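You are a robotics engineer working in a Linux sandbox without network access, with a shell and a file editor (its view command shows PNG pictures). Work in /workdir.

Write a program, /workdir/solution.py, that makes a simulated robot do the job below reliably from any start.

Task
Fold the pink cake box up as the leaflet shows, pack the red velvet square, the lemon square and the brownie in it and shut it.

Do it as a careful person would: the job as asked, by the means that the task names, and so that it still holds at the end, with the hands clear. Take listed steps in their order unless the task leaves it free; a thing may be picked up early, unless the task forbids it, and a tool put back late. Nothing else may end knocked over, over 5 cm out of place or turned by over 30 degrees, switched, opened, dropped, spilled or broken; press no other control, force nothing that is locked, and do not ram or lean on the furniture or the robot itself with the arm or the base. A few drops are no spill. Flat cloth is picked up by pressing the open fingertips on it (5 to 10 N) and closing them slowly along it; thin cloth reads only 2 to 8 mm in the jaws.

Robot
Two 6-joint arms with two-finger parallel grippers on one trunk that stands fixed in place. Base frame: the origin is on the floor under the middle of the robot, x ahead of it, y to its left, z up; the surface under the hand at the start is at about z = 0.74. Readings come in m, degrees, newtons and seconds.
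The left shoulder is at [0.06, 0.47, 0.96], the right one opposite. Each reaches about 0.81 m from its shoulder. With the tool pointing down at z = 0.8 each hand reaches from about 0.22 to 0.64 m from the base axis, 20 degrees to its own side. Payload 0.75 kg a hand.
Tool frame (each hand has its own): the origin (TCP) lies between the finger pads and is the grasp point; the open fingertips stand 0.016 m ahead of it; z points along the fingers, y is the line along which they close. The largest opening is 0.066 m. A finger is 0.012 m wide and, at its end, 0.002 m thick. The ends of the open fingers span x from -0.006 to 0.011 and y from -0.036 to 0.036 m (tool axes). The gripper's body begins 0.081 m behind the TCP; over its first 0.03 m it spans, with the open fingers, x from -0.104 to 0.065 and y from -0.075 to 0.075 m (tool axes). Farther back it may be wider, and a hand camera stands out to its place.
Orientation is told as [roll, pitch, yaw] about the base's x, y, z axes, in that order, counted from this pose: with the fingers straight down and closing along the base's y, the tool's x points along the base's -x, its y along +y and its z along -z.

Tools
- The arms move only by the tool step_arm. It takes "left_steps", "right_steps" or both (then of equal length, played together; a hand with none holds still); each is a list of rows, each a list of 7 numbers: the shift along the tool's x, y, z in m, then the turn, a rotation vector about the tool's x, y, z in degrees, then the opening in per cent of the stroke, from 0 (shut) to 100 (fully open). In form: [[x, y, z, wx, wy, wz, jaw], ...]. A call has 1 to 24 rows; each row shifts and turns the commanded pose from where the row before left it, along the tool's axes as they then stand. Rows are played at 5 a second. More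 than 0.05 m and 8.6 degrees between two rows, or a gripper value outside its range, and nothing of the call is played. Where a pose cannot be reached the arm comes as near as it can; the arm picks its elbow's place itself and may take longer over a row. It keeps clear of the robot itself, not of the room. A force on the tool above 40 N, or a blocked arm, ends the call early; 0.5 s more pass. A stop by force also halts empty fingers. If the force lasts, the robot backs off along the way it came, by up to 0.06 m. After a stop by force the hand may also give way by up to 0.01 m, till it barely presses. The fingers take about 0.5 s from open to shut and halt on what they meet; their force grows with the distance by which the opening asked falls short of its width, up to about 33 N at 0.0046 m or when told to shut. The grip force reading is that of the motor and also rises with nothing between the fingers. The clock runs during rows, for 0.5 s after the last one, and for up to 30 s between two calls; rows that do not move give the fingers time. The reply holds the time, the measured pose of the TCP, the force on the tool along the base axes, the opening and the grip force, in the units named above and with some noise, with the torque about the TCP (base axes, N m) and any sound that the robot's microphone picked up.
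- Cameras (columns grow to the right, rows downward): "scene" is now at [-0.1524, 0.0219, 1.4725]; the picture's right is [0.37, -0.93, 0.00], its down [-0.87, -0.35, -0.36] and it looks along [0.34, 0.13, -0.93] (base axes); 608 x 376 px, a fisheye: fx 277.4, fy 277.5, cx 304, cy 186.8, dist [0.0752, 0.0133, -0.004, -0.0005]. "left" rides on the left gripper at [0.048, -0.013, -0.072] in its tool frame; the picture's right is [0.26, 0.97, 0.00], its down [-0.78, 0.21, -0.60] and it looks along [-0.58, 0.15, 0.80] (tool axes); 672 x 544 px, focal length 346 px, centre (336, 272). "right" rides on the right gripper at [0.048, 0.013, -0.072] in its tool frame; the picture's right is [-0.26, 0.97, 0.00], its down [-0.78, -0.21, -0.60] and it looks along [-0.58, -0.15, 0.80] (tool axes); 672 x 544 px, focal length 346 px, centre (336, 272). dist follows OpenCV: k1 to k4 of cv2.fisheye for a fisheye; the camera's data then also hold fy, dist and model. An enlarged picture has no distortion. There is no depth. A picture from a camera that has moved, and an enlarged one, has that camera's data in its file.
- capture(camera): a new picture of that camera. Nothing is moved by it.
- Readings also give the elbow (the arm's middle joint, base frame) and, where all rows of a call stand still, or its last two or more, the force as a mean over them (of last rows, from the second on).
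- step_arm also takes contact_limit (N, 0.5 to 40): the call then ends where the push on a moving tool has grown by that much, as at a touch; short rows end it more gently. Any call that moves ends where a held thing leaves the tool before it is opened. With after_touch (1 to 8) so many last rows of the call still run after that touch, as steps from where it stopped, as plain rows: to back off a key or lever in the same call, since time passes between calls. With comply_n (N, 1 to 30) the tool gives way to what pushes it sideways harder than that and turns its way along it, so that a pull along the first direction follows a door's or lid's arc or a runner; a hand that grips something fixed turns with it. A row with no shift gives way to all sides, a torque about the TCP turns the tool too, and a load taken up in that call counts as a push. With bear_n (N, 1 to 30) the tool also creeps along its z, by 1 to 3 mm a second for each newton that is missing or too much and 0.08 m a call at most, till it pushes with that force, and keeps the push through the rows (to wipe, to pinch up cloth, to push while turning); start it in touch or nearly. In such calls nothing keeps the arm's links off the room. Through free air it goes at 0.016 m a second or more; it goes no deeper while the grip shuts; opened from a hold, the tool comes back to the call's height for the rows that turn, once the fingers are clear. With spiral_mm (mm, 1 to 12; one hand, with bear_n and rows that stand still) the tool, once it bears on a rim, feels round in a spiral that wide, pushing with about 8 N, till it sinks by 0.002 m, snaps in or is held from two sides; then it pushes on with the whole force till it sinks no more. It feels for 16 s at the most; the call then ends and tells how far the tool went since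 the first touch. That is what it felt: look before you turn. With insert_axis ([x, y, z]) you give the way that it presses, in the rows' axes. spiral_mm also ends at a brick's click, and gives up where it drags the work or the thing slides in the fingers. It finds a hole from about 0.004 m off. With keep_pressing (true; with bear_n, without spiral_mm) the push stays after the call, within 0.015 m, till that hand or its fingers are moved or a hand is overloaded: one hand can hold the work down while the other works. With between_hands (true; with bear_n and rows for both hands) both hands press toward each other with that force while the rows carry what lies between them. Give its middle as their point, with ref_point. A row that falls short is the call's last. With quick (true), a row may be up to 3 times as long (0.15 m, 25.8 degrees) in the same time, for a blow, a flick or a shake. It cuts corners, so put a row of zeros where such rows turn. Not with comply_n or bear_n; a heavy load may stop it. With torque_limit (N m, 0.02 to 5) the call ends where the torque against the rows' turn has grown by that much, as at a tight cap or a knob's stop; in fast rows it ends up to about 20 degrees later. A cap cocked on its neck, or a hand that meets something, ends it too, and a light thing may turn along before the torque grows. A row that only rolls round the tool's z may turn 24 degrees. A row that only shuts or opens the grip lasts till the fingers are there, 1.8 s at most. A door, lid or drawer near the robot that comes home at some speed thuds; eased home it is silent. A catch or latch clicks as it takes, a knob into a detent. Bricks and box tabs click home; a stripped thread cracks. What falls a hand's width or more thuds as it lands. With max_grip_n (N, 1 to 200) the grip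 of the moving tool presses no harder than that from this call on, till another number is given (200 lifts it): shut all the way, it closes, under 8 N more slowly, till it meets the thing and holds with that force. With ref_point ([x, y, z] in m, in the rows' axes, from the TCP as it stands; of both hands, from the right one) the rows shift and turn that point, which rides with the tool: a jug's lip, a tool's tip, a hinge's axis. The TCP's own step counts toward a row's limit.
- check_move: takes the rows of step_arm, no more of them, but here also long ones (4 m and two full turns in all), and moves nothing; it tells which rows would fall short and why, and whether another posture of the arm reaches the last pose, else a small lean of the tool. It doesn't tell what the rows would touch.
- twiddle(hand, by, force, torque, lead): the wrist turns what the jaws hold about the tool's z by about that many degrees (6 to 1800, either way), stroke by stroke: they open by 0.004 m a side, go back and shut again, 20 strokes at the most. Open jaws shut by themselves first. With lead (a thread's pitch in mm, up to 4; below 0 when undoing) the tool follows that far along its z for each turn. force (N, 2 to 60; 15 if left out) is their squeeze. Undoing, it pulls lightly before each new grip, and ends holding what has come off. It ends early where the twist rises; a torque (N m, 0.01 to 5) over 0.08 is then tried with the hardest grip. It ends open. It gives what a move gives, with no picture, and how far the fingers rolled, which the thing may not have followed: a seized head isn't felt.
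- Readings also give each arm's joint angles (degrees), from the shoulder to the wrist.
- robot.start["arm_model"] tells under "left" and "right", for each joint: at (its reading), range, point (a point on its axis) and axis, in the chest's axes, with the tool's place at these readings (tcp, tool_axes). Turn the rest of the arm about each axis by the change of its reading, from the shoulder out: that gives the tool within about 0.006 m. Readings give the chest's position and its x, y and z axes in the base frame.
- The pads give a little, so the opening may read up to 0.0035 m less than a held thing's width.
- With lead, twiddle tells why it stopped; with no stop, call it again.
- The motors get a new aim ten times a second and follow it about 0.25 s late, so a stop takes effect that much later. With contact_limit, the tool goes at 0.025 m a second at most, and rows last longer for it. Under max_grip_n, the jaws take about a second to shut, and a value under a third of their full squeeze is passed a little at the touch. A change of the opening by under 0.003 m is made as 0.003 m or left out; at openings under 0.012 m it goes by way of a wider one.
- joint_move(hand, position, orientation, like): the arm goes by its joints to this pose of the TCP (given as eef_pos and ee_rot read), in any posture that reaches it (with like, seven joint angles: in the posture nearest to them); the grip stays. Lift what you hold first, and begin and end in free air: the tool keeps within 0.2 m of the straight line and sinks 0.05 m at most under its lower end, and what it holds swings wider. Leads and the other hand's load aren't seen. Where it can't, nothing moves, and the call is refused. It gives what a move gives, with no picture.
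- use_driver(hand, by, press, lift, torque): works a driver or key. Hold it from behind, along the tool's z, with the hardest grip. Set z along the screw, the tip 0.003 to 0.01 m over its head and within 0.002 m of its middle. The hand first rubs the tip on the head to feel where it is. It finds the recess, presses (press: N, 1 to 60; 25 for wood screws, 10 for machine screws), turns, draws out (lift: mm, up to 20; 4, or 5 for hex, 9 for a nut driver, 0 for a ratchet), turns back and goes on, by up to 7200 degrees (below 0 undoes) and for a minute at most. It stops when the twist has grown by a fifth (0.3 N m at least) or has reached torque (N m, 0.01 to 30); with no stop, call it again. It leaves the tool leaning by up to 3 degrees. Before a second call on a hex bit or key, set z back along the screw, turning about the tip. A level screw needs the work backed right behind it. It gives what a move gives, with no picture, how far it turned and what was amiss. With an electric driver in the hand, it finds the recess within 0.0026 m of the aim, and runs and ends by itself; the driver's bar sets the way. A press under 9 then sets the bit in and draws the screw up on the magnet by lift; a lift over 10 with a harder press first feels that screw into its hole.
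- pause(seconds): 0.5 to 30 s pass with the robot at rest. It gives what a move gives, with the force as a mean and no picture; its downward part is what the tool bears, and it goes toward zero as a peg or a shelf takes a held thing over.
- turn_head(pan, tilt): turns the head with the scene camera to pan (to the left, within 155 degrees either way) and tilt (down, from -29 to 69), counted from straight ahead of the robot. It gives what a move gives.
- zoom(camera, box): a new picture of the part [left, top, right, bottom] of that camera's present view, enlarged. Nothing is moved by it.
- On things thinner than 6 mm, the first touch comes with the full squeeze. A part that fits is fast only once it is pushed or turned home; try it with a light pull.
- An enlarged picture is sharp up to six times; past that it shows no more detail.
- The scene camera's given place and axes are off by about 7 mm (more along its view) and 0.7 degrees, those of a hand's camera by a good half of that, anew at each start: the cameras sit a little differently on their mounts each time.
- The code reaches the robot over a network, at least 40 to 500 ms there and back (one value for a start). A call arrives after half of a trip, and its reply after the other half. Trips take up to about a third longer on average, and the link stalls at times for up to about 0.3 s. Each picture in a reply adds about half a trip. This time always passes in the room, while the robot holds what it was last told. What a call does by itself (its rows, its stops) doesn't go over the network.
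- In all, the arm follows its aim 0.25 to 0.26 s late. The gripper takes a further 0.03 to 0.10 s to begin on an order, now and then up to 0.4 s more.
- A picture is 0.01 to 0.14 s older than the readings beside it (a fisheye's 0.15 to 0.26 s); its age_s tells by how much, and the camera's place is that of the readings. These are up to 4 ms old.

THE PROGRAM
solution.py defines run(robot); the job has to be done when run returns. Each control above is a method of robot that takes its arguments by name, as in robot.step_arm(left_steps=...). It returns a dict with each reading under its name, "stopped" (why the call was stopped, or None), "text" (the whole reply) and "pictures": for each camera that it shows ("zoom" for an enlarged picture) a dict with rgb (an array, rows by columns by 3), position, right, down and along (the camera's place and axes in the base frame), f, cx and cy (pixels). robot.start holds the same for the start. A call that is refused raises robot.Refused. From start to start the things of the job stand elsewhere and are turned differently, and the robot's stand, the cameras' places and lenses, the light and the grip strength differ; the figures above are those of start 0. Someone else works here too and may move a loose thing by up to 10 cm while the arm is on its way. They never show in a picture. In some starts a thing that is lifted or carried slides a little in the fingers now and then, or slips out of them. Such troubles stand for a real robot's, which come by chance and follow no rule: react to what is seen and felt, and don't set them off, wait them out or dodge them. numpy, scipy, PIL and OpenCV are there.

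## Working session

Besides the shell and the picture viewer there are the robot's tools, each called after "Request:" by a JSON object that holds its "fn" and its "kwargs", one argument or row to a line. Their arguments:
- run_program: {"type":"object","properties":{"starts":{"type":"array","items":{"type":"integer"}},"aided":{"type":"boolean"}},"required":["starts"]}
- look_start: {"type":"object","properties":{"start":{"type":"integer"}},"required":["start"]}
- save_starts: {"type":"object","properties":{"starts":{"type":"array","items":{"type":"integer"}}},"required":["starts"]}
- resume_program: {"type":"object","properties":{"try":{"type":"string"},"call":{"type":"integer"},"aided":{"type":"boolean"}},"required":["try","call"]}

Start 0 reads:
time: 0.0
left_eef_pos: [0.3538, 0.2227, 1.0228]
left_ee_rot: [0.3, 0.6, 0.0]
left_ft_force: [-0.2, -0.1, 0.0]
left_ft_torque: [-0.01, -0.01, 0.0]
left_opening: 0.066
left_grip_force: 0.1
left_joint angles: [40.0, 5.5, 0.0, 90.3, 0.2, 84.9, 39.9]
left_elbow: [0.127, 0.4131, 1.2531]
right_eef_pos: [0.345, -0.0777, 0.9689]
right_ee_rot: [-0.6, 0.4, 0.1]
right_ft_force: [-0.1, -0.1, 0.0]
right_ft_torque: [0.02, 0.02, 0.03]
right_opening: 0.066
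right_grip_force: 0.0
right_joint angles: [54.0, 27.0, 0.0, 69.1, 0.0, 84.7, 53.8]
right_elbow: [0.1711, -0.317, 1.1998]
chest position: [0.0001, -0.0001, 0.9599]
chest axes: [[1.0, 0.0, 0.0], [0.0, 1.0, 0.0], [0.0, 0.0, 1.0]]
head pan, tilt: [21.8, 68.8]
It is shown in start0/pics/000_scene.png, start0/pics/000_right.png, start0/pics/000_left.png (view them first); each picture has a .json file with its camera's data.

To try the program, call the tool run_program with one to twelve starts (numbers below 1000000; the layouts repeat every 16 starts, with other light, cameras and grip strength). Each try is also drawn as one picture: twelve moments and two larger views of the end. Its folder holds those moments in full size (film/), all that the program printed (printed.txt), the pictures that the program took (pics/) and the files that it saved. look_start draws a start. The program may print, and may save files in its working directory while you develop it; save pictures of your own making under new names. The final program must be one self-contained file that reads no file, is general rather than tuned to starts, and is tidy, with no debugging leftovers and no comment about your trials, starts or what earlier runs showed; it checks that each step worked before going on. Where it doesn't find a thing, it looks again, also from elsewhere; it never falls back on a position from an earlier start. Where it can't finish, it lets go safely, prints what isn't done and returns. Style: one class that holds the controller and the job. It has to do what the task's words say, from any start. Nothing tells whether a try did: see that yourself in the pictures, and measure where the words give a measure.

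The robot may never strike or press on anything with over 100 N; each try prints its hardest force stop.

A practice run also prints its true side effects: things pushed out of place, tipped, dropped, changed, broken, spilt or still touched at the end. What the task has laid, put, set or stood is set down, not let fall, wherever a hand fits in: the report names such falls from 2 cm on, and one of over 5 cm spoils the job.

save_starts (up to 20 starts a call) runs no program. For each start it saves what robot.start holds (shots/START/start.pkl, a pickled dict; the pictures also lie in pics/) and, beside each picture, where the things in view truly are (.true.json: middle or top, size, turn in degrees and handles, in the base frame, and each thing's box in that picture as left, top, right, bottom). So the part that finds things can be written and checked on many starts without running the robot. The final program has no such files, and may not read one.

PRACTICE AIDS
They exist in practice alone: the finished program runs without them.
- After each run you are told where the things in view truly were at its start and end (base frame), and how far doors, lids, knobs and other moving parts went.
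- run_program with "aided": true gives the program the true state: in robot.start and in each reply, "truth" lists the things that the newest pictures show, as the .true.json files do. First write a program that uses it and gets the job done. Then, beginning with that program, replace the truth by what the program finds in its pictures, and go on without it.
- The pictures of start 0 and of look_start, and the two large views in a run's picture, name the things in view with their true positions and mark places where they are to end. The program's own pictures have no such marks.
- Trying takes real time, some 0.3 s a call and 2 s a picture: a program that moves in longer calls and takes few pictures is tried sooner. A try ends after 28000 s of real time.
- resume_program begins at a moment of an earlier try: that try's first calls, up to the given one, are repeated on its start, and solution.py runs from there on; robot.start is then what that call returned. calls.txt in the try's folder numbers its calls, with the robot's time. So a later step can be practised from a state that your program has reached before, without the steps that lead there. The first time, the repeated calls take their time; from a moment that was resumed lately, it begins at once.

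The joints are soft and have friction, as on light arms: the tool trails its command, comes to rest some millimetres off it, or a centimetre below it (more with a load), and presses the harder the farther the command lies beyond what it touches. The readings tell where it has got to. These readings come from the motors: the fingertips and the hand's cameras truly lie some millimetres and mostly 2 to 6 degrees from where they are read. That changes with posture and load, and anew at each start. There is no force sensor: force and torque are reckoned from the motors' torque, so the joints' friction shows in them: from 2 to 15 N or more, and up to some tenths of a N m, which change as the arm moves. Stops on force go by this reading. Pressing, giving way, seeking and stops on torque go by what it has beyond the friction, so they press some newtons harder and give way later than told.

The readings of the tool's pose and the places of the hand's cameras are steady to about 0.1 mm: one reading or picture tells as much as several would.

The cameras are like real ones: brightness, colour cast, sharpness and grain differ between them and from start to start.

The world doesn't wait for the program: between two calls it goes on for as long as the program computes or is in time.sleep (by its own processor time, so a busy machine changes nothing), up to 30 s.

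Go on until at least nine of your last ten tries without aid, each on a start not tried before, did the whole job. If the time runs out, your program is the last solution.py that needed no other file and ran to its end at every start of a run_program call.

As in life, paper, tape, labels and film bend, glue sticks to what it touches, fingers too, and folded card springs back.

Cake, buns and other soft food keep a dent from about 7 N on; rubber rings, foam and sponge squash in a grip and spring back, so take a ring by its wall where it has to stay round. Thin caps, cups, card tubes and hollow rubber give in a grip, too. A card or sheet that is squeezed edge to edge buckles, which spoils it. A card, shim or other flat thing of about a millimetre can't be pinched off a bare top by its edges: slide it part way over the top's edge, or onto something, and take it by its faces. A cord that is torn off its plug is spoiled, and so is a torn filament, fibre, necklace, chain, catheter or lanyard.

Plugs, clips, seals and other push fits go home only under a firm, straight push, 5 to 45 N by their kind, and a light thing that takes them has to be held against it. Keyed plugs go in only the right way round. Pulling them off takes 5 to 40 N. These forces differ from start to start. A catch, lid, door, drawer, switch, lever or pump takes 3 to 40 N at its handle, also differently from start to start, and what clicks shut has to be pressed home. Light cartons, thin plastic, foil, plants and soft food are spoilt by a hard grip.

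```bash
cd /workdir; ls -laR . | head -50; cat start0/pics/*.json; nproc; free -g; python3 -c "import cv2, scipy, numpy; print(cv2.__version__, scipy.__version__, numpy.__version__)"
```

```text
.:
total 16
drwxr-xr-x  4 agent agent 4096 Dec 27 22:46 .
drwxr-xr-x 22 root  root  4096 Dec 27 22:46 ..
drwxr-xr-x  2 agent agent 4096 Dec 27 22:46 pics
drwxr-xr-x  3 agent agent 4096 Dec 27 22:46 start0

./pics:
total 8
drwxr-xr-x 2 agent agent 4096 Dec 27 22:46 .
drwxr-xr-x 4 agent agent 4096 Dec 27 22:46 ..

./start0:
total 12
drwxr-xr-x 3 agent agent 4096 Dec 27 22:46 .
drwxr-xr-x 4 agent agent 4096 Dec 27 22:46 ..
drwxr-xr-x 2 agent agent 4096 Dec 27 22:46 pics

./start0/pics:
total 1344
drwxr-xr-x 2 agent agent   4096 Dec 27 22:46 .
drwxr-xr-x 3 agent agent   4096 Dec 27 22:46 ..
-rw-r--r-- 1 agent agent    198 Jan  1  1970 000_left.json
-rw-r--r-- 1 agent agent 471873 Jan  1  1970 000_left.png
-rw-r--r-- 1 agent agent    201 Jan  1  1970 000_right.json
-rw-r--r-- 1 agent agent 502102 Jan  1  1970 000_right.png
-rw-r--r-- 1 agent agent    274 Jan  1  1970 000_scene.json
-rw-r--r-- 1 agent agent 376493 Jan  1  1970 000_scene.png
{"position": [0.3055, 0.2083, 1.0962], "right": [-0.2561, 0.9667, 0.0067], "down": [0.7808, 0.2028, 0.5909], "along": [0.5699, 0.1565, -0.8067], "f": 346.3, "cx": 336.0, "cy": 272.0, "age_s": 0.047}{"position": [0.2965, -0.0646, 1.0419], "right": [0.2538, 0.9672, -0.0122], "down": [0.7802, -0.1973, 0.5936], "along": [0.5717, -0.1601, -0.8047], "f": 346.3, "cx": 336.0, "cy": 272.0, "age_s": 0.042}{"position": [-0.1524, 0.0219, 1.4725], "right": [0.3718, -0.9283, 0.0], "down": [-0.8652, -0.3465, -0.3624], "along": [0.3364, 0.1347, -0.932], "f": 277.4, "cx": 304.0, "cy": 186.8, "fy": 277.5, "dist": [0.0752, 0.0133, -0.004, -0.0005], "model": "fisheye",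 "age_s": 0.201}2
               total        used        free      shared  buff/cache   available
Mem:               3           0           3           0           0           3
Swap:              0           0           0
4.12.0 1.16.1 2.3.5
```

View /workdir/start0/pics/000_scene.png

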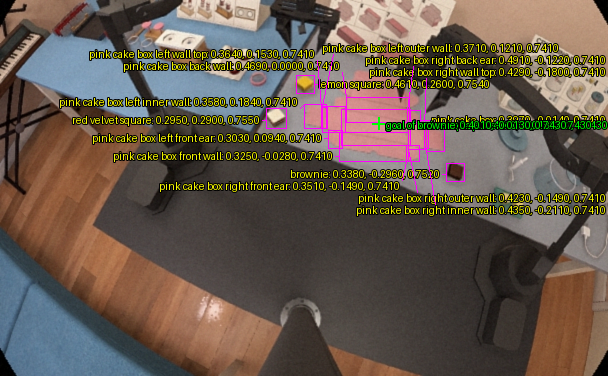

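View /workdir/start0/pics/000_right.png

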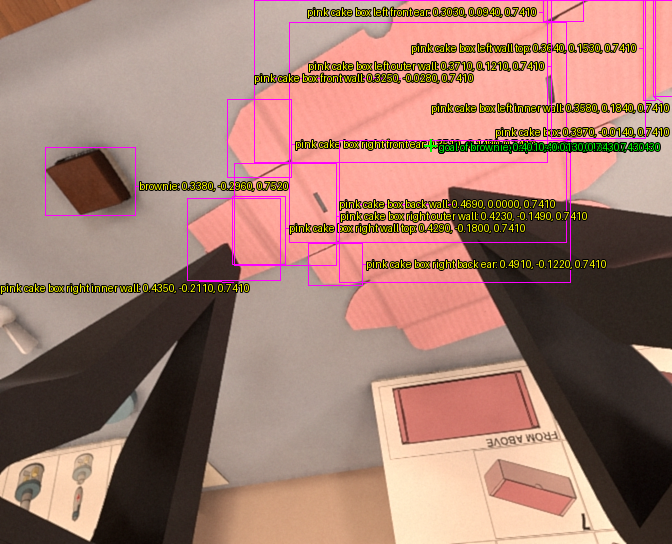

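View /workdir/start0/pics/000_left.png

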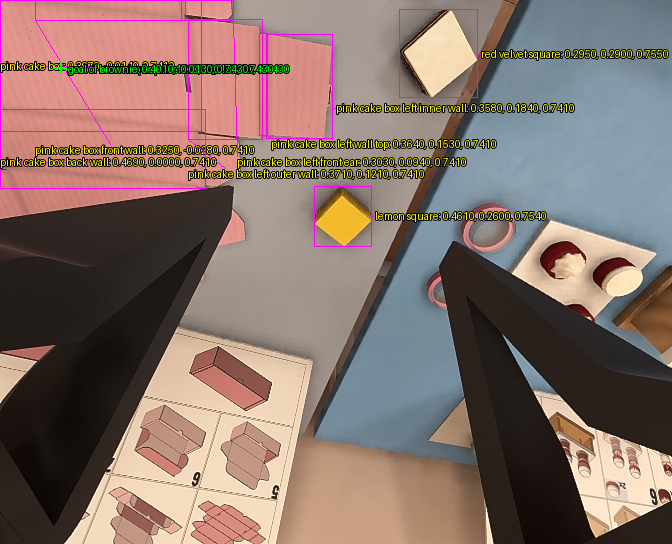

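Request:
{"fn": "save_starts", "kwargs": {
  "starts": [0,1,2,3,4,5,6,7,8,9,10,11,12,13,14,15]
}}

```text
shots/0: start.pkl, pics/000_scene.true.json, pics/000_right.true.json, pics/000_left.true.json
shots/1: start.pkl, pics/000_scene.true.json, pics/000_right.true.json, pics/000_left.true.json
shots/2: start.pkl, pics/000_scene.true.json, pics/000_right.true.json, pics/000_left.true.json
shots/3: start.pkl, pics/000_scene.true.json, pics/000_right.true.json, pics/000_left.true.json
shots/4: start.pkl, pics/000_scene.true.json, pics/000_right.true.json, pics/000_left.true.json
shots/5: start.pkl, pics/000_scene.true.json, pics/000_right.true.json, pics/000_left.true.json
shots/6: start.pkl, pics/000_scene.true.json, pics/000_right.true.json, pics/000_left.true.json
shots/7: start.pkl, pics/000_scene.true.json, pics/000_right.true.json, pics/000_left.true.json
shots/8: start.pkl, pics/000_scene.true.json, pics/000_right.true.json, pics/000_left.true.json
shots/9: start.pkl, pics/000_scene.true.json, pics/000_right.true.json, pics/000_left.true.json
shots/10: start.pkl, pics/000_scene.true.json, pics/000_right.true.json, pics/000_left.true.json
shots/11: start.pkl, pics/000_scene.true.json, pics/000_right.true.json, pics/000_left.true.json
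shots/12: start.pkl, pics/000_scene.true.json, pics/000_right.true.json, pics/000_left.true.json
shots/13: start.pkl, pics/000_scene.true.json, pics/000_right.true.json, pics/000_left.true.json
shots/14: start.pkl, pics/000_scene.true.json, pics/000_right.true.json, pics/000_left.true.json
shots/15: start.pkl, pics/000_scene.true.json, pics/000_right.true.json, pics/000_left.true.json
```

```bash
cd /workdir; ls -R shots/0; cat shots/0/pics/000_scene.true.json; echo; python3 -c "
import pickle
d=pickle.load(open('shots/0/start.pkl','rb'))
for k,v in d.items():
    if k=='pictures':
        for kk,vv in v.items(): print(kk,{a:(b.shape if hasattr(b,'shape') and b.ndim==3 else b) for a,b in vv.items()})
    else: print(k,':',v)
"
```

```text
shots/0:
pics
start.pkl

shots/0/pics:
000_left.json
000_left.png
000_left.true.json
000_right.json
000_right.png
000_right.true.json
000_scene.json
000_scene.png
000_scene.true.json
{"time_s": 0.0, "things": [{"name": "pink cake box", "centre": [0.397, -0.014, 0.741], "size": [0.216, 0.088, 0.003], "yaw": -79.0, "tilt": 0, "foot_top_z": [0.74, 0.743], "box": [341, 109, 410, 145]}, {"name": "red velvet square", "centre": [0.295, 0.29, 0.755], "size": [0.046, 0.046, 0.03], "yaw": 57.0, "tilt": 0, "foot_top_z": [0.74, 0.77], "box": [266, 108, 286, 128]}, {"name": "pink cake box inside", "top": [0.401, -0.013, 0.743], "size": [0.172, 0.061], "yaw": -79.0}, {"name": "lemon square", "centre": [0.461, 0.26, 0.754], "size": [0.046, 0.046, 0.028], "yaw": -25.0, "tilt": 0, "foot_top_z": [0.74, 0.768], "box": [296, 75, 314, 93]}, {"name": "brownie", "centre": [0.338, -0.296, 0.752], "size": [0.046, 0.046, 0.025], "yaw": -91.0, "tilt": 0, "foot_top_z": [0.74, 0.765], "box": [446, 163, 464, 181]}, {"name": "pink cake box front wall", "centre": [0.325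, -0.028, 0.741], "moves": "turns", "axis": [-0.19, 0.98, 0.0], "pivot": [0.354, -0.022, 0.741], "now": -0.0, "shut_open": [90.0, 0.0], "box": [339, 132, 408, 161]}, {"name": "pink cake box right front ear", "centre": [0.351, -0.149, 0.741], "handles": [[0.357, -0.161, 0.741]], "moves": "turns", "axis": [-0.98, -0.19, 0.0], "pivot": [0.345, -0.131, 0.741], "now": -0.0, "shut_open": [90.0, 0.0], "box": [406, 145, 419, 161]}, {"name": "pink cake box right outer wall", "centre": [0.423, -0.149, 0.741], "moves": "turns", "axis": [-0.98, -0.19, 0.0], "pivot": [0.418, -0.12, 0.741], "now": -0.0, "shut_open": [90.0, 0.0], "box": [408, 122, 426, 149]}, {"name": "pink cake box right wall top", "centre": [0.429, -0.18, 0.741], "moves": "turns", "axis": [-0.98, -0.19, 0.0], "pivot": [0.429, -0.177, 0.741], "now": -0.0, "shut_open": [90.0, 0.0], "box": [424, 126, 428, 148]}, {"name": "pink cake box back wall", "centre": [0.469, 0.0, 0.741], "moves": "turns", "axis": [0.19, -0.98, 0.0], "pivot": [0.44, -0.005, 0.741], "now": -0.0, "shut_open": [90.0, 0.0], "box": [346, 97, 409, 122]}, {"name": "pink cake box right back ear", "centre": [0.491, -0.122, 0.741], "handles": [[0.49, -0.135, 0.741]], "moves": "turns", "axis": [-0.98, -0.19, 0.0], "pivot": [0.489, -0.103, 0.741], "now": 0.0, "shut_open": [90.0, 0.0], "box": [407, 110, 420, 124]}, {"name": "pink cake box right inner wall", "centre": [0.435, -0.211, 0.741], "handles": [[0.439, -0.232, 0.741]], "moves": "turns", "axis": [-0.98, -0.19, 0.0], "pivot": [0.43, -0.184, 0.741], "now": 0.0, "shut_open": [90.0, 0.0], "box": [426, 127, 444, 151]}, {"name": "pink cake box left inner wall", "centre": [0.358, 0.184, 0.741], "handles": [[0.354, 0.204, 0.741]], "moves": "turns", "axis": [0.98, 0.19, 0.0], "pivot": [0.364, 0.156, 0.741], "now":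 0.0, "shut_open": [90.0, 0.0], "box": [304, 104, 326, 128]}, {"name": "pink cake box left front ear", "centre": [0.303, 0.094, 0.741], "handles": [[0.304, 0.108, 0.741]], "moves": "turns", "axis": [0.98, 0.19, 0.0], "pivot": [0.304, 0.075, 0.741], "now": -0.0, "shut_open": [90.0, 0.0], "box": [328, 130, 342, 148]}, {"name": "pink cake box left wall top", "centre": [0.364, 0.153, 0.741], "moves": "turns", "axis": [0.98, 0.19, 0.0], "pivot": [0.365, 0.149, 0.741], "now": -0.0, "shut_open": [90.0, 0.0], "box": [321, 107, 327, 128]}, {"name": "pink cake box left outer wall", "centre": [0.371, 0.121, 0.741], "moves": "turns", "axis": [0.98, 0.19, 0.0], "pivot": [0.376, 0.093, 0.741], "now": -0.0, "shut_open": [90.0, 0.0], "box": [322, 106, 345, 132]}]}
stopped : None
text : time: 0.0
left_eef_pos: [0.3538, 0.2227, 1.0228]
left_ee_rot: [0.3, 0.6, 0.0]
left_ft_force: [-0.2, -0.1, 0.0]
left_ft_torque: [-0.01, -0.01, 0.0]
left_opening: 0.066
left_grip_force: 0.1
left_joint angles: [40.0, 5.5, 0.0, 90.3, 0.2, 84.9, 39.9]
left_elbow: [0.127, 0.4131, 1.2531]
right_eef_pos: [0.345, -0.0777, 0.9689]
right_ee_rot: [-0.6, 0.4, 0.1]
right_ft_force: [-0.1, -0.1, 0.0]
right_ft_torque: [0.02, 0.02, 0.03]
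right_opening: 0.066
right_grip_force: 0.0
right_joint angles: [54.0, 27.0, 0.0, 69.1, 0.0, 84.7, 53.8]
right_elbow: [0.1711, -0.317, 1.1998]
chest position: [0.0001, -0.0001, 0.9599]
chest axes: [[1.0, 0.0, 0.0], [0.0, 1.0, 0.0], [0.0, 0.0, 1.0]]
head pan, tilt: [21.8, 68.8]
time : 0.0
left_eef_pos : [0.3538, 0.2227, 1.0228]
left_ee_rot : [0.3, 0.6, 0.0]
left_ft_force : [-0.2, -0.1, 0.0]
left_ft_torque : [-0.01, -0.01, 0.0]
left_opening : 0.066
left_grip_force : 0.1
left_joint angles : [40.0, 5.5, 0.0, 90.3, 0.2, 84.9, 39.9]
left_elbow : [0.127, 0.4131, 1.2531]
right_eef_pos : [0.345, -0.0777, 0.9689]
right_ee_rot : [-0.6, 0.4, 0.1]
right_ft_force : [-0.1, -0.1, 0.0]
right_ft_torque : [0.02, 0.02, 0.03]
right_opening : 0.066
right_grip_force : 0.0
right_joint angles : [54.0, 27.0, 0.0, 69.1, 0.0, 84.7, 53.8]
right_elbow : [0.1711, -0.317, 1.1998]
chest position : [0.0001, -0.0001, 0.9599]
chest axes : [[1.0, 0.0, 0.0], [0.0, 1.0, 0.0], [0.0, 0.0, 1.0]]
head pan, tilt : [21.8, 68.8]
scene {'position': array([-0.1524,  0.0219,  1.4725]), 'right': array([ 0.3718, -0.9283,  0.    ]), 'down': array([-0.8652, -0.3465, -0.3624]), 'along': array([ 0.3364,  0.1347, -0.932 ]), 'f': 277.4, 'cx': 304.0, 'cy': 186.8, 'fy': 277.5, 'dist': array([ 0.0752,  0.0133, -0.004 , -0.0005]), 'model': 'fisheye', 'age_s': 0.201, 'rgb': (376, 608, 3)}
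right {'position': array([ 0.2965, -0.0646,  1.0419]), 'right': array([ 0.2538,  0.9672, -0.0122]), 'down': array([ 0.7802, -0.1973,  0.5936]), 'along': array([ 0.5717, -0.1601, -0.8047]), 'f': 346.3, 'cx': 336.0, 'cy': 272.0, 'age_s': 0.042, 'rgb': (544, 672, 3)}
left {'position': array([0.3055, 0.2083, 1.0962]), 'right': array([-0.2561,  0.9667,  0.0067]), 'down': array([0.7808, 0.2028, 0.5909]), 'along': array([ 0.5699,  0.1565, -0.8067]), 'f': 346.3, 'cx': 336.0, 'cy': 272.0, 'age_s': 0.047, 'rgb': (544, 672, 3)}
arm_model : {'left': {'at': [40.03, 5.48, 0.0, 90.31, 0.15, 84.87, 39.94], 'range': [[-175.0, 175.0], [-104.0, 70.0], [0.0, 0.0], [2.0, 178.0], [-175.0, 175.0], [-105.0, 126.0], [-175.0, 175.0]], 'point': [[0.06, 0.47, -0.048], [0.06, 0.47, 0.0], [0.06, 0.47, 0.0], [0.1273, 0.4134, 0.2929], [0.2797, 0.2855, 0.2728], [0.3559, 0.2215, 0.2627], [0.3548, 0.222, 0.1579]], 'axis': [[0.0, 0.0, -1.0], [0.6432, 0.7657, 0.0], [0.0, 0.0, 0.0], [0.6432, 0.7657, 0.0], [-0.7618, 0.6399, 0.1009], [0.643, 0.7659, -0.0026], [0.0105, -0.0054, 0.9999]], 'slides': [False, False, False, False, False, False, False], 'tcp': [0.3538, 0.2225, 0.0629], 'tool_axes': [[-1.0, 0.0005, 0.0097], [0.0005, 1.0, 0.0054], [-0.0097, 0.0054, -0.9999]]}, 'right': {'at': [53.97, 26.96, 0.0, 69.12, 0.04, 84.67, 53.83], 'range': [[-175.0, 175.0], [-104.0, 70.0], [0.0, 0.0], [2.0, 178.0], [-175.0, 175.0], [-105.0, 126.0], [-175.0, 175.0]], 'point': [[0.06, -0.47, -0.0481], [0.06, -0.47, 0.0], [0.06, -0.47, 0.0], [0.1712, -0.3171, 0.2404], [0.2882, -0.1562, 0.2192], [0.3467, -0.0758, 0.2086], [0.3458, -0.0769, 0.1039]], 'axis': [[0.0, 0.0, 1.0], [-0.8088, 0.5881, 0.0], [0.0, 0.0, 0.0], [-0.8088, 0.5881, 0.0], [0.5848, 0.8042, -0.1059], [-0.8087, 0.5882, 0.0007], [-0.0083, -0.0102, -0.9999]], 'slides':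 [False, False, False, False, False, False, False], 'tcp': [0.3451, -0.0778, 0.0089], 'tool_axes': [[-1.0, -0.0015, 0.0075], [-0.0016, 0.9999, -0.0102], [-0.0075, -0.0102, -0.9999]]}}
```

```bash
cd /workdir; cat > /tmp/sum.py <<'E'
import json,pickle,glob
import numpy as np
from PIL import Image
for s in range(16):
    T={}
    for c in ['scene','left','right']:
        for t in json.load(open(f'shots/{s}/pics/000_{c}.true.json'))['things']:
            T[t['name']]=t
    d=pickle.load(open(f'shots/{s}/start.pkl','rb'))
    b=T['pink cake box']
    print(s,b['centre'],b['size'],b['yaw'],'inside',T.get('pink cake box inside',{}).get('size'), d['head pan, tilt'],d['left_eef_pos'],d['right_eef_pos'])
    for n in ['red velvet square','lemon square','brownie']:
        t=T.get(n)
        if t: print('    ',n,t['centre'],t['size'],t['yaw'])
    print('    ',[n for n in T if not n.startswith('pink cake box') and n not in ['red velvet square','lemon square','brownie']])
ims=[Image.open(f'shots/{s}/pics/000_scene.png') for s in range(16)]
for k in range(2):
    W=Image.new('RGB',(608*2,376*4))
    for i in range(8): W.paste(ims[k*8+i],((i%2)*608,(i//2)*376))
    W.save(f'/tmp/scenes{k}.png')
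E
python3 /tmp/sum.py
```

```text
0 [0.397, -0.014, 0.741] [0.216, 0.088, 0.003] -79.0 inside [0.172, 0.061] [21.8, 68.8] [0.3538, 0.2227, 1.0228] [0.345, -0.0777, 0.9689]
     red velvet square [0.295, 0.29, 0.755] [0.046, 0.046, 0.03] 57.0
     lemon square [0.461, 0.26, 0.754] [0.046, 0.046, 0.028] -25.0
     brownie [0.338, -0.296, 0.752] [0.046, 0.046, 0.025] -91.0
     []
1 [0.399, 0.019, 0.741] [0.216, 0.088, 0.003] -85.0 inside [0.172, 0.061] [27.3, 60.6] [0.3897, 0.2475, 1.0365] [0.3383, -0.1038, 1.021]
     red velvet square [0.498, 0.305, 0.755] [0.046, 0.046, 0.03] 150.0
     lemon square [0.528, 0.227, 0.754] [0.046, 0.046, 0.028] -46.0
     brownie [0.497, -0.285, 0.752] [0.046, 0.046, 0.025] 37.0
     []
2 [0.331, 0.067, 0.741] [0.216, 0.088, 0.003] -70.0 inside [0.172, 0.061] [-5.7, 68.8] [0.3746, 0.2886, 0.9678] [0.2837, -0.0576, 0.9459]
     red velvet square [0.415, 0.312, 0.755] [0.046, 0.046, 0.03] -31.0
     lemon square [0.556, 0.323, 0.754] [0.046, 0.046, 0.028] -55.0
     brownie [0.433, -0.281, 0.752] [0.046, 0.046, 0.025] 74.0
     []
3 [0.35, -0.027, 0.741] [0.216, 0.088, 0.003] -76.0 inside [0.172, 0.061] [-10.4, 57.6] [0.3867, 0.1597, 0.9818] [0.3234, -0.1427, 0.9994]
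     red velvet square [0.345, 0.232, 0.755] [0.046, 0.046, 0.03] 17.0
     lemon square [0.465, 0.226, 0.754] [0.046, 0.046, 0.028] -23.0
     brownie [0.602, -0.301, 0.752] [0.046, 0.046, 0.025] 108.0
     []
4 [0.344, -0.013, 0.741] [0.216, 0.088, 0.003] -74.0 inside [0.172, 0.061] [-6.2, 68.8] [0.4079, 0.2563, 1.0423] [0.2668, -0.1141, 1.0734]
     red velvet square [0.379, 0.278, 0.755] [0.046, 0.046, 0.03] -54.0
     lemon square [0.47, 0.243, 0.754] [0.046, 0.046, 0.028] -130.0
     brownie [0.396, -0.29, 0.752] [0.046, 0.046, 0.025] 150.0
     ['push pop lid']
5 [0.335, 0.01, 0.741] [0.216, 0.088, 0.003] -100.0 inside [0.172, 0.061] [-19.1, 47.9] [0.4231, 0.2426, 1.014] [0.3325, -0.1223, 1.0262]
     red velvet square [0.286, 0.252, 0.755] [0.046, 0.046, 0.03] 4.0
     lemon square [0.524, 0.233, 0.754] [0.046, 0.046, 0.028] 53.0
     brownie [0.48, -0.317, 0.752] [0.046, 0.046, 0.025] -157.0
     []
6 [0.334, -0.056, 0.741] [0.216, 0.088, 0.003] -74.0 inside [0.172, 0.061] [-20.7, 65.1] [0.3713, 0.1921, 1.033] [0.3179, -0.1563, 1.0693]
     red velvet square [0.399, 0.254, 0.755] [0.046, 0.046, 0.03] -17.0
     lemon square [0.297, 0.242, 0.754] [0.046, 0.046, 0.028] 77.0
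     brownie [0.281, -0.306, 0.752] [0.046, 0.046, 0.025] -174.0
     []
7 [0.347, -0.011, 0.741] [0.216, 0.088, 0.003] -82.0 inside [0.172, 0.061] [-11.1, 41.0] [0.4074, 0.2474, 1.0248] [0.2837, -0.0566, 0.9456]
     red velvet square [0.338, 0.334, 0.755] [0.046, 0.046, 0.03] 145.0
     lemon square [0.418, 0.264, 0.754] [0.046, 0.046, 0.028] 124.0
     brownie [0.433, -0.307, 0.752] [0.046, 0.046, 0.025] -84.0
     []
8 [0.413, -0.035, 0.741] [0.216, 0.088, 0.003] -80.0 inside [0.172, 0.061] [0.2, 68.8] [0.3947, 0.138, 0.9659] [0.3848, -0.1639, 0.9856]
     red velvet square [0.308, 0.24, 0.755] [0.046, 0.046, 0.03] 134.0
     lemon square [0.501, 0.222, 0.754] [0.046, 0.046, 0.028] 172.0
     brownie [0.337, -0.419, 0.752] [0.046, 0.046, 0.025] 106.0
     []
9 [0.342, 0.0, 0.741] [0.216, 0.088, 0.003] -70.0 inside [0.172, 0.061] [27.8, 68.8] [0.421, 0.2299, 0.9969] [0.3871, -0.1577, 0.9745]
     red velvet square [0.431, 0.288, 0.755] [0.046, 0.046, 0.03] -36.0
     lemon square [0.355, 0.249, 0.754] [0.046, 0.046, 0.028] 86.0
     brownie [0.306, -0.29, 0.752] [0.046, 0.046, 0.025] -101.0
     []
10 [0.303, 0.033, 0.741] [0.216, 0.088, 0.003] -88.0 inside [0.172, 0.061] [-27.8, 54.1] [0.3874, 0.2269, 1.0076] [0.3404, -0.0948, 0.9854]
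     red velvet square [0.379, 0.292, 0.755] [0.046, 0.046, 0.03] -137.0
     lemon square [0.563, 0.298, 0.754] [0.046, 0.046, 0.028] 59.0
     brownie [0.319, -0.297, 0.752] [0.046, 0.046, 0.025] 73.0
     []
11 [0.319, -0.016, 0.741] [0.216, 0.088, 0.003] -82.0 inside [0.172, 0.061] [25.8, 45.4] [0.3649, 0.2045, 1.0494] [0.3388, -0.1016, 0.9997]
     red velvet square [0.329, 0.267, 0.755] [0.046, 0.046, 0.03] -53.0
     lemon square [0.465, 0.267, 0.754] [0.046, 0.046, 0.028] 84.0
     brownie [0.424, -0.316, 0.752] [0.046, 0.046, 0.025] -95.0
     []
12 [0.322, -0.063, 0.741] [0.216, 0.088, 0.003] -51.0 inside [0.172, 0.061] [14.6, 68.1] [0.2726, 0.0999, 1.0669] [0.3211, -0.1498, 1.0485]
     red velvet square [0.284, 0.225, 0.755] [0.046, 0.046, 0.03] 105.0
     lemon square [0.474, 0.258, 0.754] [0.046, 0.046, 0.028] -20.0
     brownie [0.246, -0.279, 0.752] [0.046, 0.046, 0.025] -2.0
     []
13 [0.347, 0.011, 0.741] [0.216, 0.088, 0.003] -114.0 inside [0.172, 0.061] [-11.9, 55.1] [0.3706, 0.1932, 1.0041] [0.2851, -0.0505, 0.9457]
     red velvet square [0.294, 0.311, 0.755] [0.046, 0.046, 0.03] -76.0
     lemon square [0.469, 0.316, 0.754] [0.046, 0.046, 0.028] 116.0
     brownie [0.552, -0.286, 0.752] [0.046, 0.046, 0.025] 126.0
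     []
14 [0.402, 0.035, 0.741] [0.216, 0.088, 0.003] -88.0 inside [0.172, 0.061] [-8.8, 68.8] [0.3668, 0.2023, 0.9841] [0.2847, -0.0566, 1.0027]
     red velvet square [0.496, 0.223, 0.755] [0.046, 0.046, 0.03] -120.0
     lemon square [0.522, 0.317, 0.754] [0.046, 0.046, 0.028] -155.0
     brownie [0.422, -0.312, 0.752] [0.046, 0.046, 0.025] 91.0
     []
15 [0.35, 0.075, 0.741] [0.216, 0.088, 0.003] -103.0 inside [0.172, 0.061] [17.9, 50.6] [0.3483, 0.2318, 0.9943] [0.3518, -0.0368, 1.0]
     red velvet square [0.542, 0.236, 0.755] [0.046, 0.046, 0.03] -141.0
     lemon square [0.487, 0.317, 0.754] [0.046, 0.046, 0.028] -159.0
     brownie [0.299, -0.285, 0.752] [0.046, 0.046, 0.025] 21.0
     []
```

View /tmp/scenes0.png

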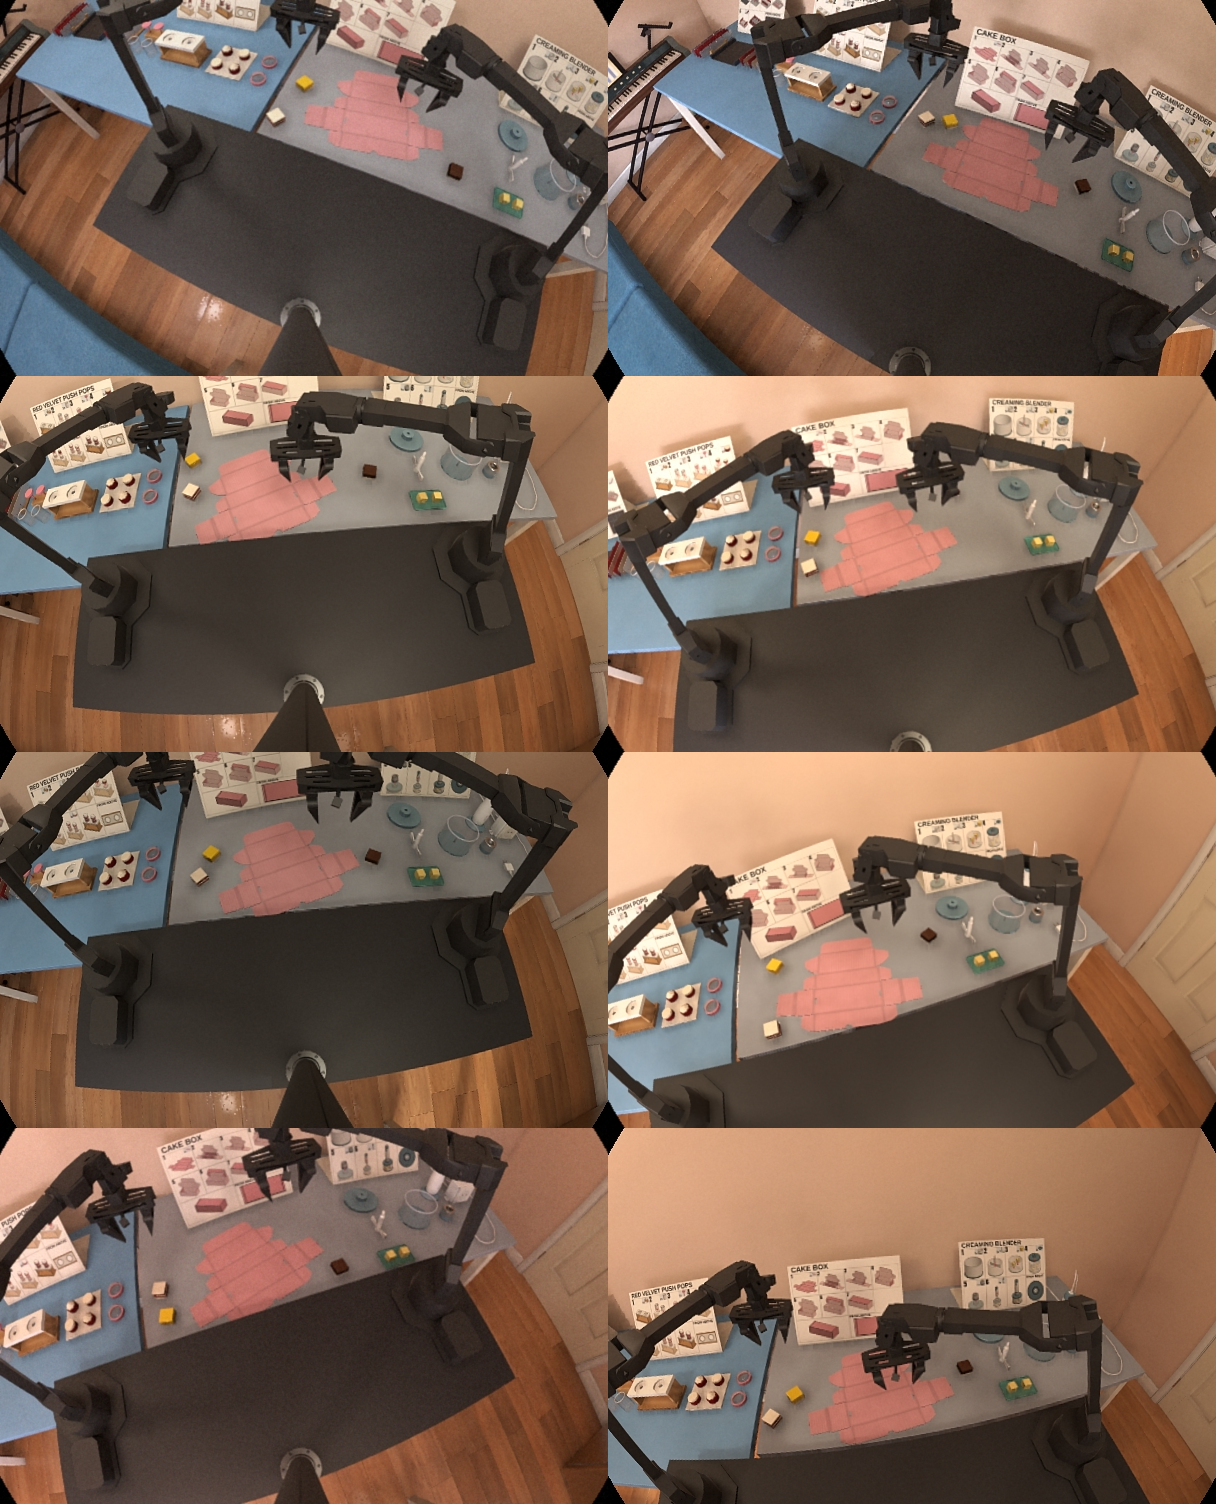

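View /tmp/scenes1.png

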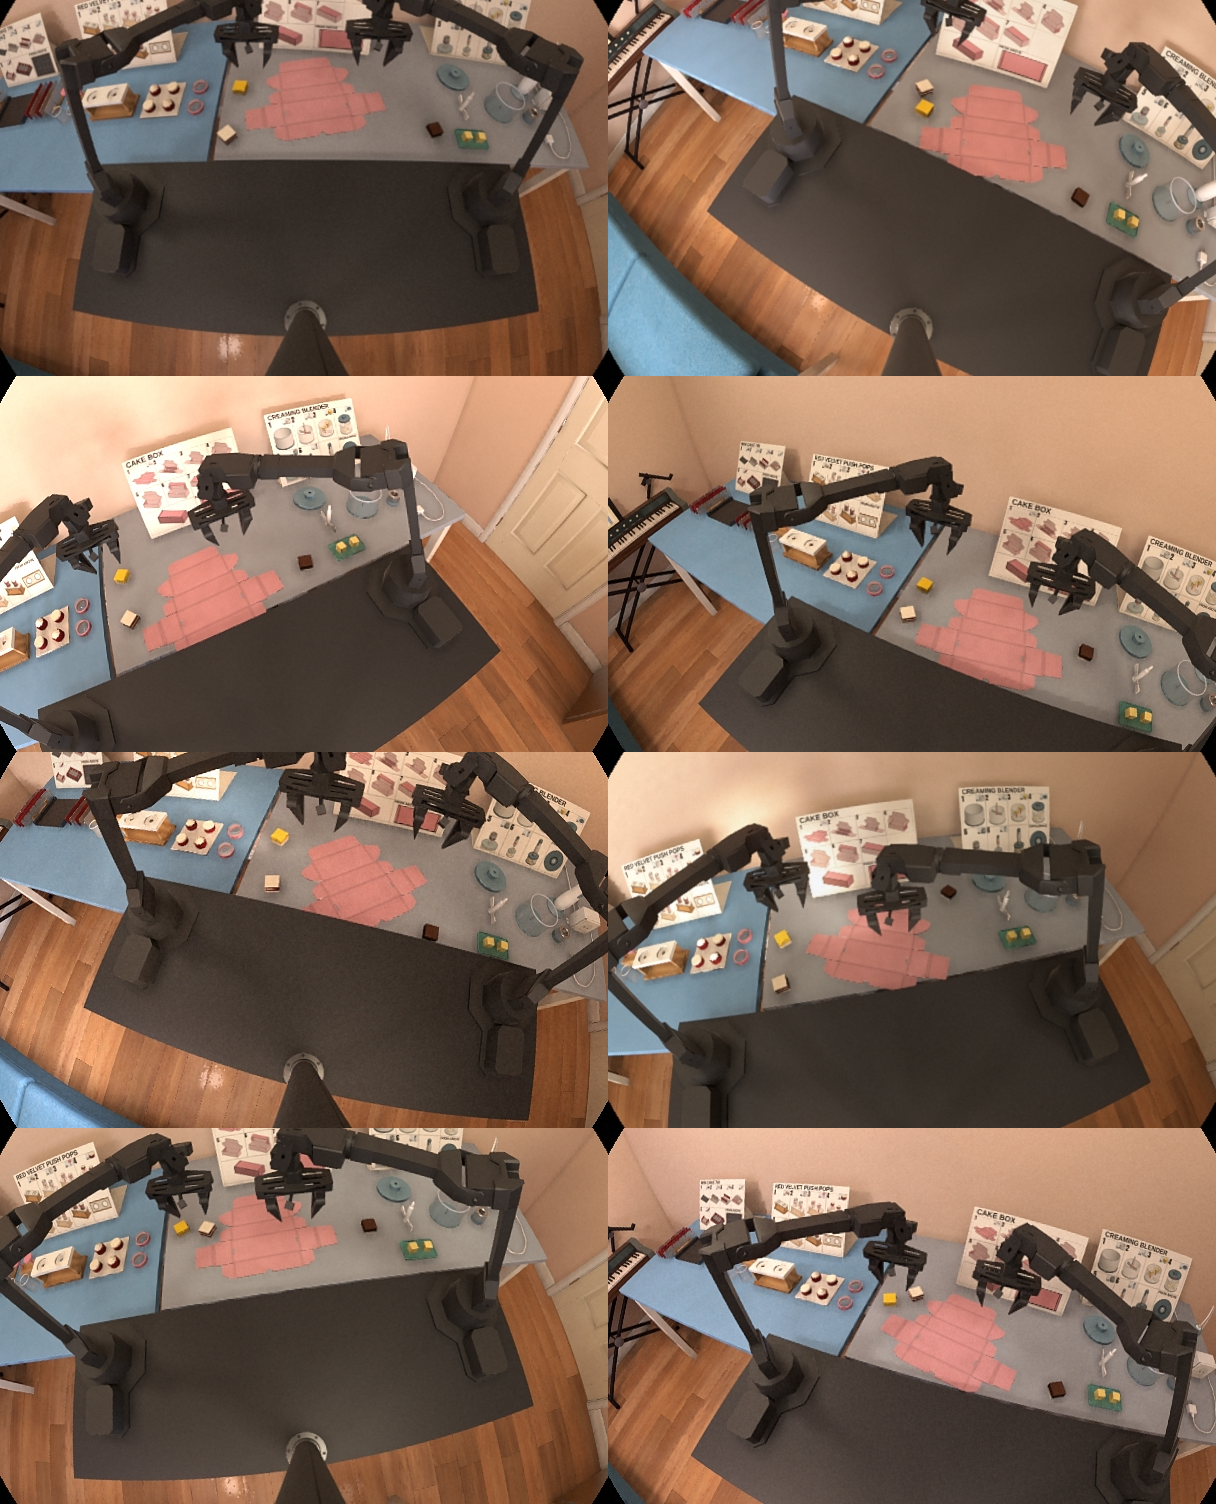

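```bash
cd /workdir; cat > solution.py <<'E'
import numpy as np
from PIL import Image
def run(robot):
    r=robot.joint_move(hand='left',position=[0.3,0.35,1.05],orientation=[0,0,0]); print(r['text'])
    r=robot.joint_move(hand='right',position=[0.3,-0.35,1.05],orientation=[0,0,0]); print(r['text'])
    r=robot.turn_head(pan=0,tilt=45); print(r['text'], r['pictures'].keys())
    r=robot.capture(camera='scene')
    r=robot.zoom(camera='scene',box=[230,70,380,200]); print(r['text'], {k:(v.shape if k=='rgb' else v) for k,v in r['pictures']['zoom'].items()})
    r=robot.zoom(camera='scene',box=[230,160,380,280])
    r=robot.joint_move(hand='right',position=[0.52,0.0,1.0],orientation=[0,-30,0]); print(r['text'])
    r=robot.capture(camera='right')
    r=robot.zoom(camera='right',box=[100,100,572,480]);print(r['text'], {k:(v.shape if k=='rgb' else v) for k,v in r['pictures']['zoom'].items()})
    r=robot.joint_move(hand='right',position=[0.35,0.0,1.0],orientation=[0,25,0]); print(r['text'])
    r=robot.capture(camera='right')
E
```

```text
(no output)
```

Request:
{"fn": "run_program", "kwargs": {
  "starts": [0],
  "aided": true
}}

```text
start 0: the program crashed; ended at 5 s after 7 calls; force stops 0; side effects: none; picture: runs/002_start0/film.png
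truly, at the start (base frame, m): pink cake box middle [0.397, -0.014, 0.741], turned -79.0 degrees; red velvet square middle [0.295, 0.29, 0.755], turned 57.0 degrees; pink cake box inside top [0.401, -0.013, 0.743], turned -79.0 degrees; lemon square middle [0.461, 0.26, 0.754], turned -25.0 degrees; brownie middle [0.338, -0.296, 0.752], turned -91.0 degrees; pink cake box front wall middle [0.325, -0.028, 0.741], turned to -0.0 degrees (shut 90.0, open 0.0); pink cake box right front ear middle [0.351, -0.149, 0.741], turned to -0.0 degrees (shut 90.0, open 0.0); pink cake box right outer wall middle [0.423, -0.149, 0.741], turned to -0.0 degrees (shut 90.0, open 0.0); pink cake box right wall top middle [0.429, -0.18, 0.741], turned to -0.0 degrees (shut 90.0, open 0.0); pink cake box back wall middle [0.469, 0.0, 0.741], turned to -0.0 degrees (shut 90.0, open 0.0); pink cake box right back ear middle [0.491, -0.122, 0.741], turned to 0.0 degrees (shut 90.0, open 0.0); pink cake box right inner wall middle [0.435, -0.211, 0.741], turned to 0.0 degrees (shut 90.0, open 0.0); pink cake box left inner wall middle [0.358, 0.184, 0.741], turned to 0.0 degrees (shut 90.0, open 0.0); pink cake box left front ear middle [0.303, 0.094, 0.741], turned to -0.0 degrees (shut 90.0, open 0.0); pink cake box left wall top middle [0.364, 0.153, 0.741], turned to -0.0 degrees (shut 90.0, open 0.0); pink cake box left outer wall middle [0.371, 0.121, 0.741], turned to -0.0 degrees (shut 90.0, open 0.0)
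truly, at the end (base frame, m): pink cake box middle [0.397, -0.014, 0.741], turned -79.0 degrees; red velvet square middle [0.295, 0.29, 0.755], turned 57.0 degrees; pink cake box inside top [0.401, -0.013, 0.743], turned -79.0 degrees; lemon square middle [0.461, 0.26, 0.754], turned -25.0 degrees; brownie middle [0.338, -0.296, 0.752], turned -91.0 degrees; butter cube middle [0.315, -0.483, 0.757], turned -85.0 degrees; push pop lid middle [0.43, 0.423, 0.754], turned -90.0 degrees; butter plate middle [0.315, -0.51, 0.744], turned -90.0 degrees; butter cube middle [0.315, -0.537, 0.757], turned -94.0 degrees; pink cake box left inner wall middle [0.358, 0.184, 0.741], turned to 0.0 degrees (shut 90.0, open 0.0); creaming paddle middle [0.445, -0.51, 0.786], turned 0.0 degrees; pink cake box right inner wall middle [0.435, -0.211, 0.741], turned to 0.0 degrees (shut 90.0, open 0.0); swirl-topped sponge middle [0.437, 0.522, 0.766], turned -90.0 degrees; pink cake box right front ear middle [0.351, -0.149, 0.741], turned to -0.0 degrees (shut 90.0, open 0.0); pink cake box left wall top middle [0.364, 0.153, 0.741], turned to -0.0 degrees (shut 90.0, open 0.0); pink cake box right wall top middle [0.429, -0.18, 0.741], turned to -0.0 degrees (shut 90.0, open 0.0)
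truly, parts that move: pink cake box front wall turns from 90 (shut) to 0 (open) degrees: -0 at the start, -0 to -0 on the way, -0 at the end; pink cake box right front ear turns from 90 (shut) to 0 (open) degrees: -0 at the start, -0 to -0 on the way, -0 at the end; pink cake box right outer wall turns from 90 (shut) to 0 (open) degrees: -0 at the start, -0 to -0 on the way, -0 at the end; pink cake box right wall top turns from 90 (shut) to 0 (open) degrees: -0 at the start, -0 to -0 on the way, -0 at the end; pink cake box back wall turns from 90 (shut) to 0 (open) degrees: -0 at the start, -0 to -0 on the way, -0 at the end; pink cake box right back ear turns from 90 (shut) to 0 (open) degrees: 0 at the start, 0 to 0 on the way, 0 at the end; pink cake box right inner wall turns from 90 (shut) to 0 (open) degrees: 0 at the start, 0 to 0 on the way, 0 at the end; pink cake box left inner wall turns from 90 (shut) to 0 (open) degrees: 0 at the start, 0 to 0 on the way, 0 at the end
-0.0001, 0.9599]
chest axes: [[1.0, 0.0, 0.0], [0.0, 1.0, 0.0], [0.0, 0.0, 1.0]]
head pan, tilt: [21.8, 68.8]
time: 2.9
left_eef_pos: [0.3018, 0.3482, 1.0431]
left_ee_rot: [0.5, 1.1, -0.1]
left_ft_force: [8.6, -4.2, 0.9]
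left_ft_torque: [-0.2, -0.28, 0.01]
left_opening: 0.066
left_grip_force: 0.0
left_joint angles: [26.7, -15.7, 0.0, 109.9, 0.1, 87.1, 26.6]
left_elbow: [0.0389, 0.481, 1.265]
right_eef_pos: [0.3028, -0.3474, 1.0437]
right_ee_rot: [-0.6, 1.0, -0.1]
right_ft_force: [9.4, 6.4, 1.9]
right_ft_torque: [0.07, -0.31, -0.02]
right_opening: 0.066
right_grip_force: 0.2
right_joint angles: [26.9, -15.6, 0.0, 109.7, -0.1, 87.1, 26.9]
right_elbow: [0.0388, -0.48, 1.2648]
chest position: [0.0001, -0.0001, 0.9599]
chest axes: [[1.0, -0.0001, 0.0], [0.0001, 1.0, 0.0], [0.0, 0.0, 1.0]]
head pan, tilt: [21.8, 68.8]
time: 4.3
left_eef_pos: [0.3016, 0.3483, 1.0431]
left_ee_rot: [0.5, 1.2, 0.0]
left_ft_force: [6.9, -3.5, 0.5]
left_ft_torque: [-0.17, -0.32, 0.05]
left_opening: 0.066
left_grip_force: 0.0
left_joint angles: [26.7, -15.8, 0.0, 110.0, 0.1, 87.1, 26.6]
left_elbow: [0.0381, 0.4809, 1.2649]
right_eef_pos: [0.3021, -0.3485, 1.043]
right_ee_rot: [-0.7, 1.1, -0.1]
right_ft_force: [8.4, 5.2, 3.1]
right_ft_torque: [0.01, -0.23, -0.03]
right_opening: 0.066
right_grip_force: 0.1
right_joint angles: [26.7, -15.7, 0.0, 109.9, -0.1, 87.1, 26.8]
right_elbow: [0.0391, -0.481, 1.2651]
chest position: [0.0001, -0.0001, 0.9599]
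chest axes: [[1.0, 0.0, 0.0], [0.0, 1.0, 0.0], [0.0, 0.0, 1.0]]
head pan, tilt: [0.0, 44.9] dict_keys([])
3.79 times; it has an f, cx and cy of its own {'position': array([-0.1198,  0.    ,  1.5033]), 'right': array([-5.e-04, -1.e+00,  0.e+00]), 'down': array([-7.061e-01,  3.000e-04, -7.081e-01]), 'along': array([ 7.081e-01, -3.000e-04, -7.061e-01]), 'f': 1051.6, 'cx': 299.6, 'cy': 514.8, 'age_s': 0.194, 'rgb': (608, 608, 3)}
Traceback (most recent call last):
  File "solution.py", line 10, in run
    r=robot.joint_move(hand='right',position=[0.52,0.0,1.0],orientation=[0,-30,0]); print(r['text'])
Refused: it found no way there; nothing moved
```

```bash
cd /workdir; ls -R runs/002_start0; cat runs/002_start0/calls.txt
```

```text
runs/002_start0:
calls.txt
film
film.png
pics
printed.txt
solution.py

runs/002_start0/film:
00_0s.png
01_0s.png
02_0s.png
03_4s.png
04_4s.png
05_4s.png
06_4s.png
07_4s.png
08_4s.png
09_5s.png
10_5s.png
11_5s.png

runs/002_start0/pics:
000_left.json
000_left.png
000_right.json
000_right.png
000_scene.json
000_scene.png
004_scene.json
004_scene.png
005_zoom.json
005_zoom.png
006_zoom.json
006_zoom.png
1 1.2 s joint_move
2 2.9 s joint_move
3 4.3 s turn_head
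4 4.4 s capture
5 4.6 s zoom
6 4.8 s zoom
```

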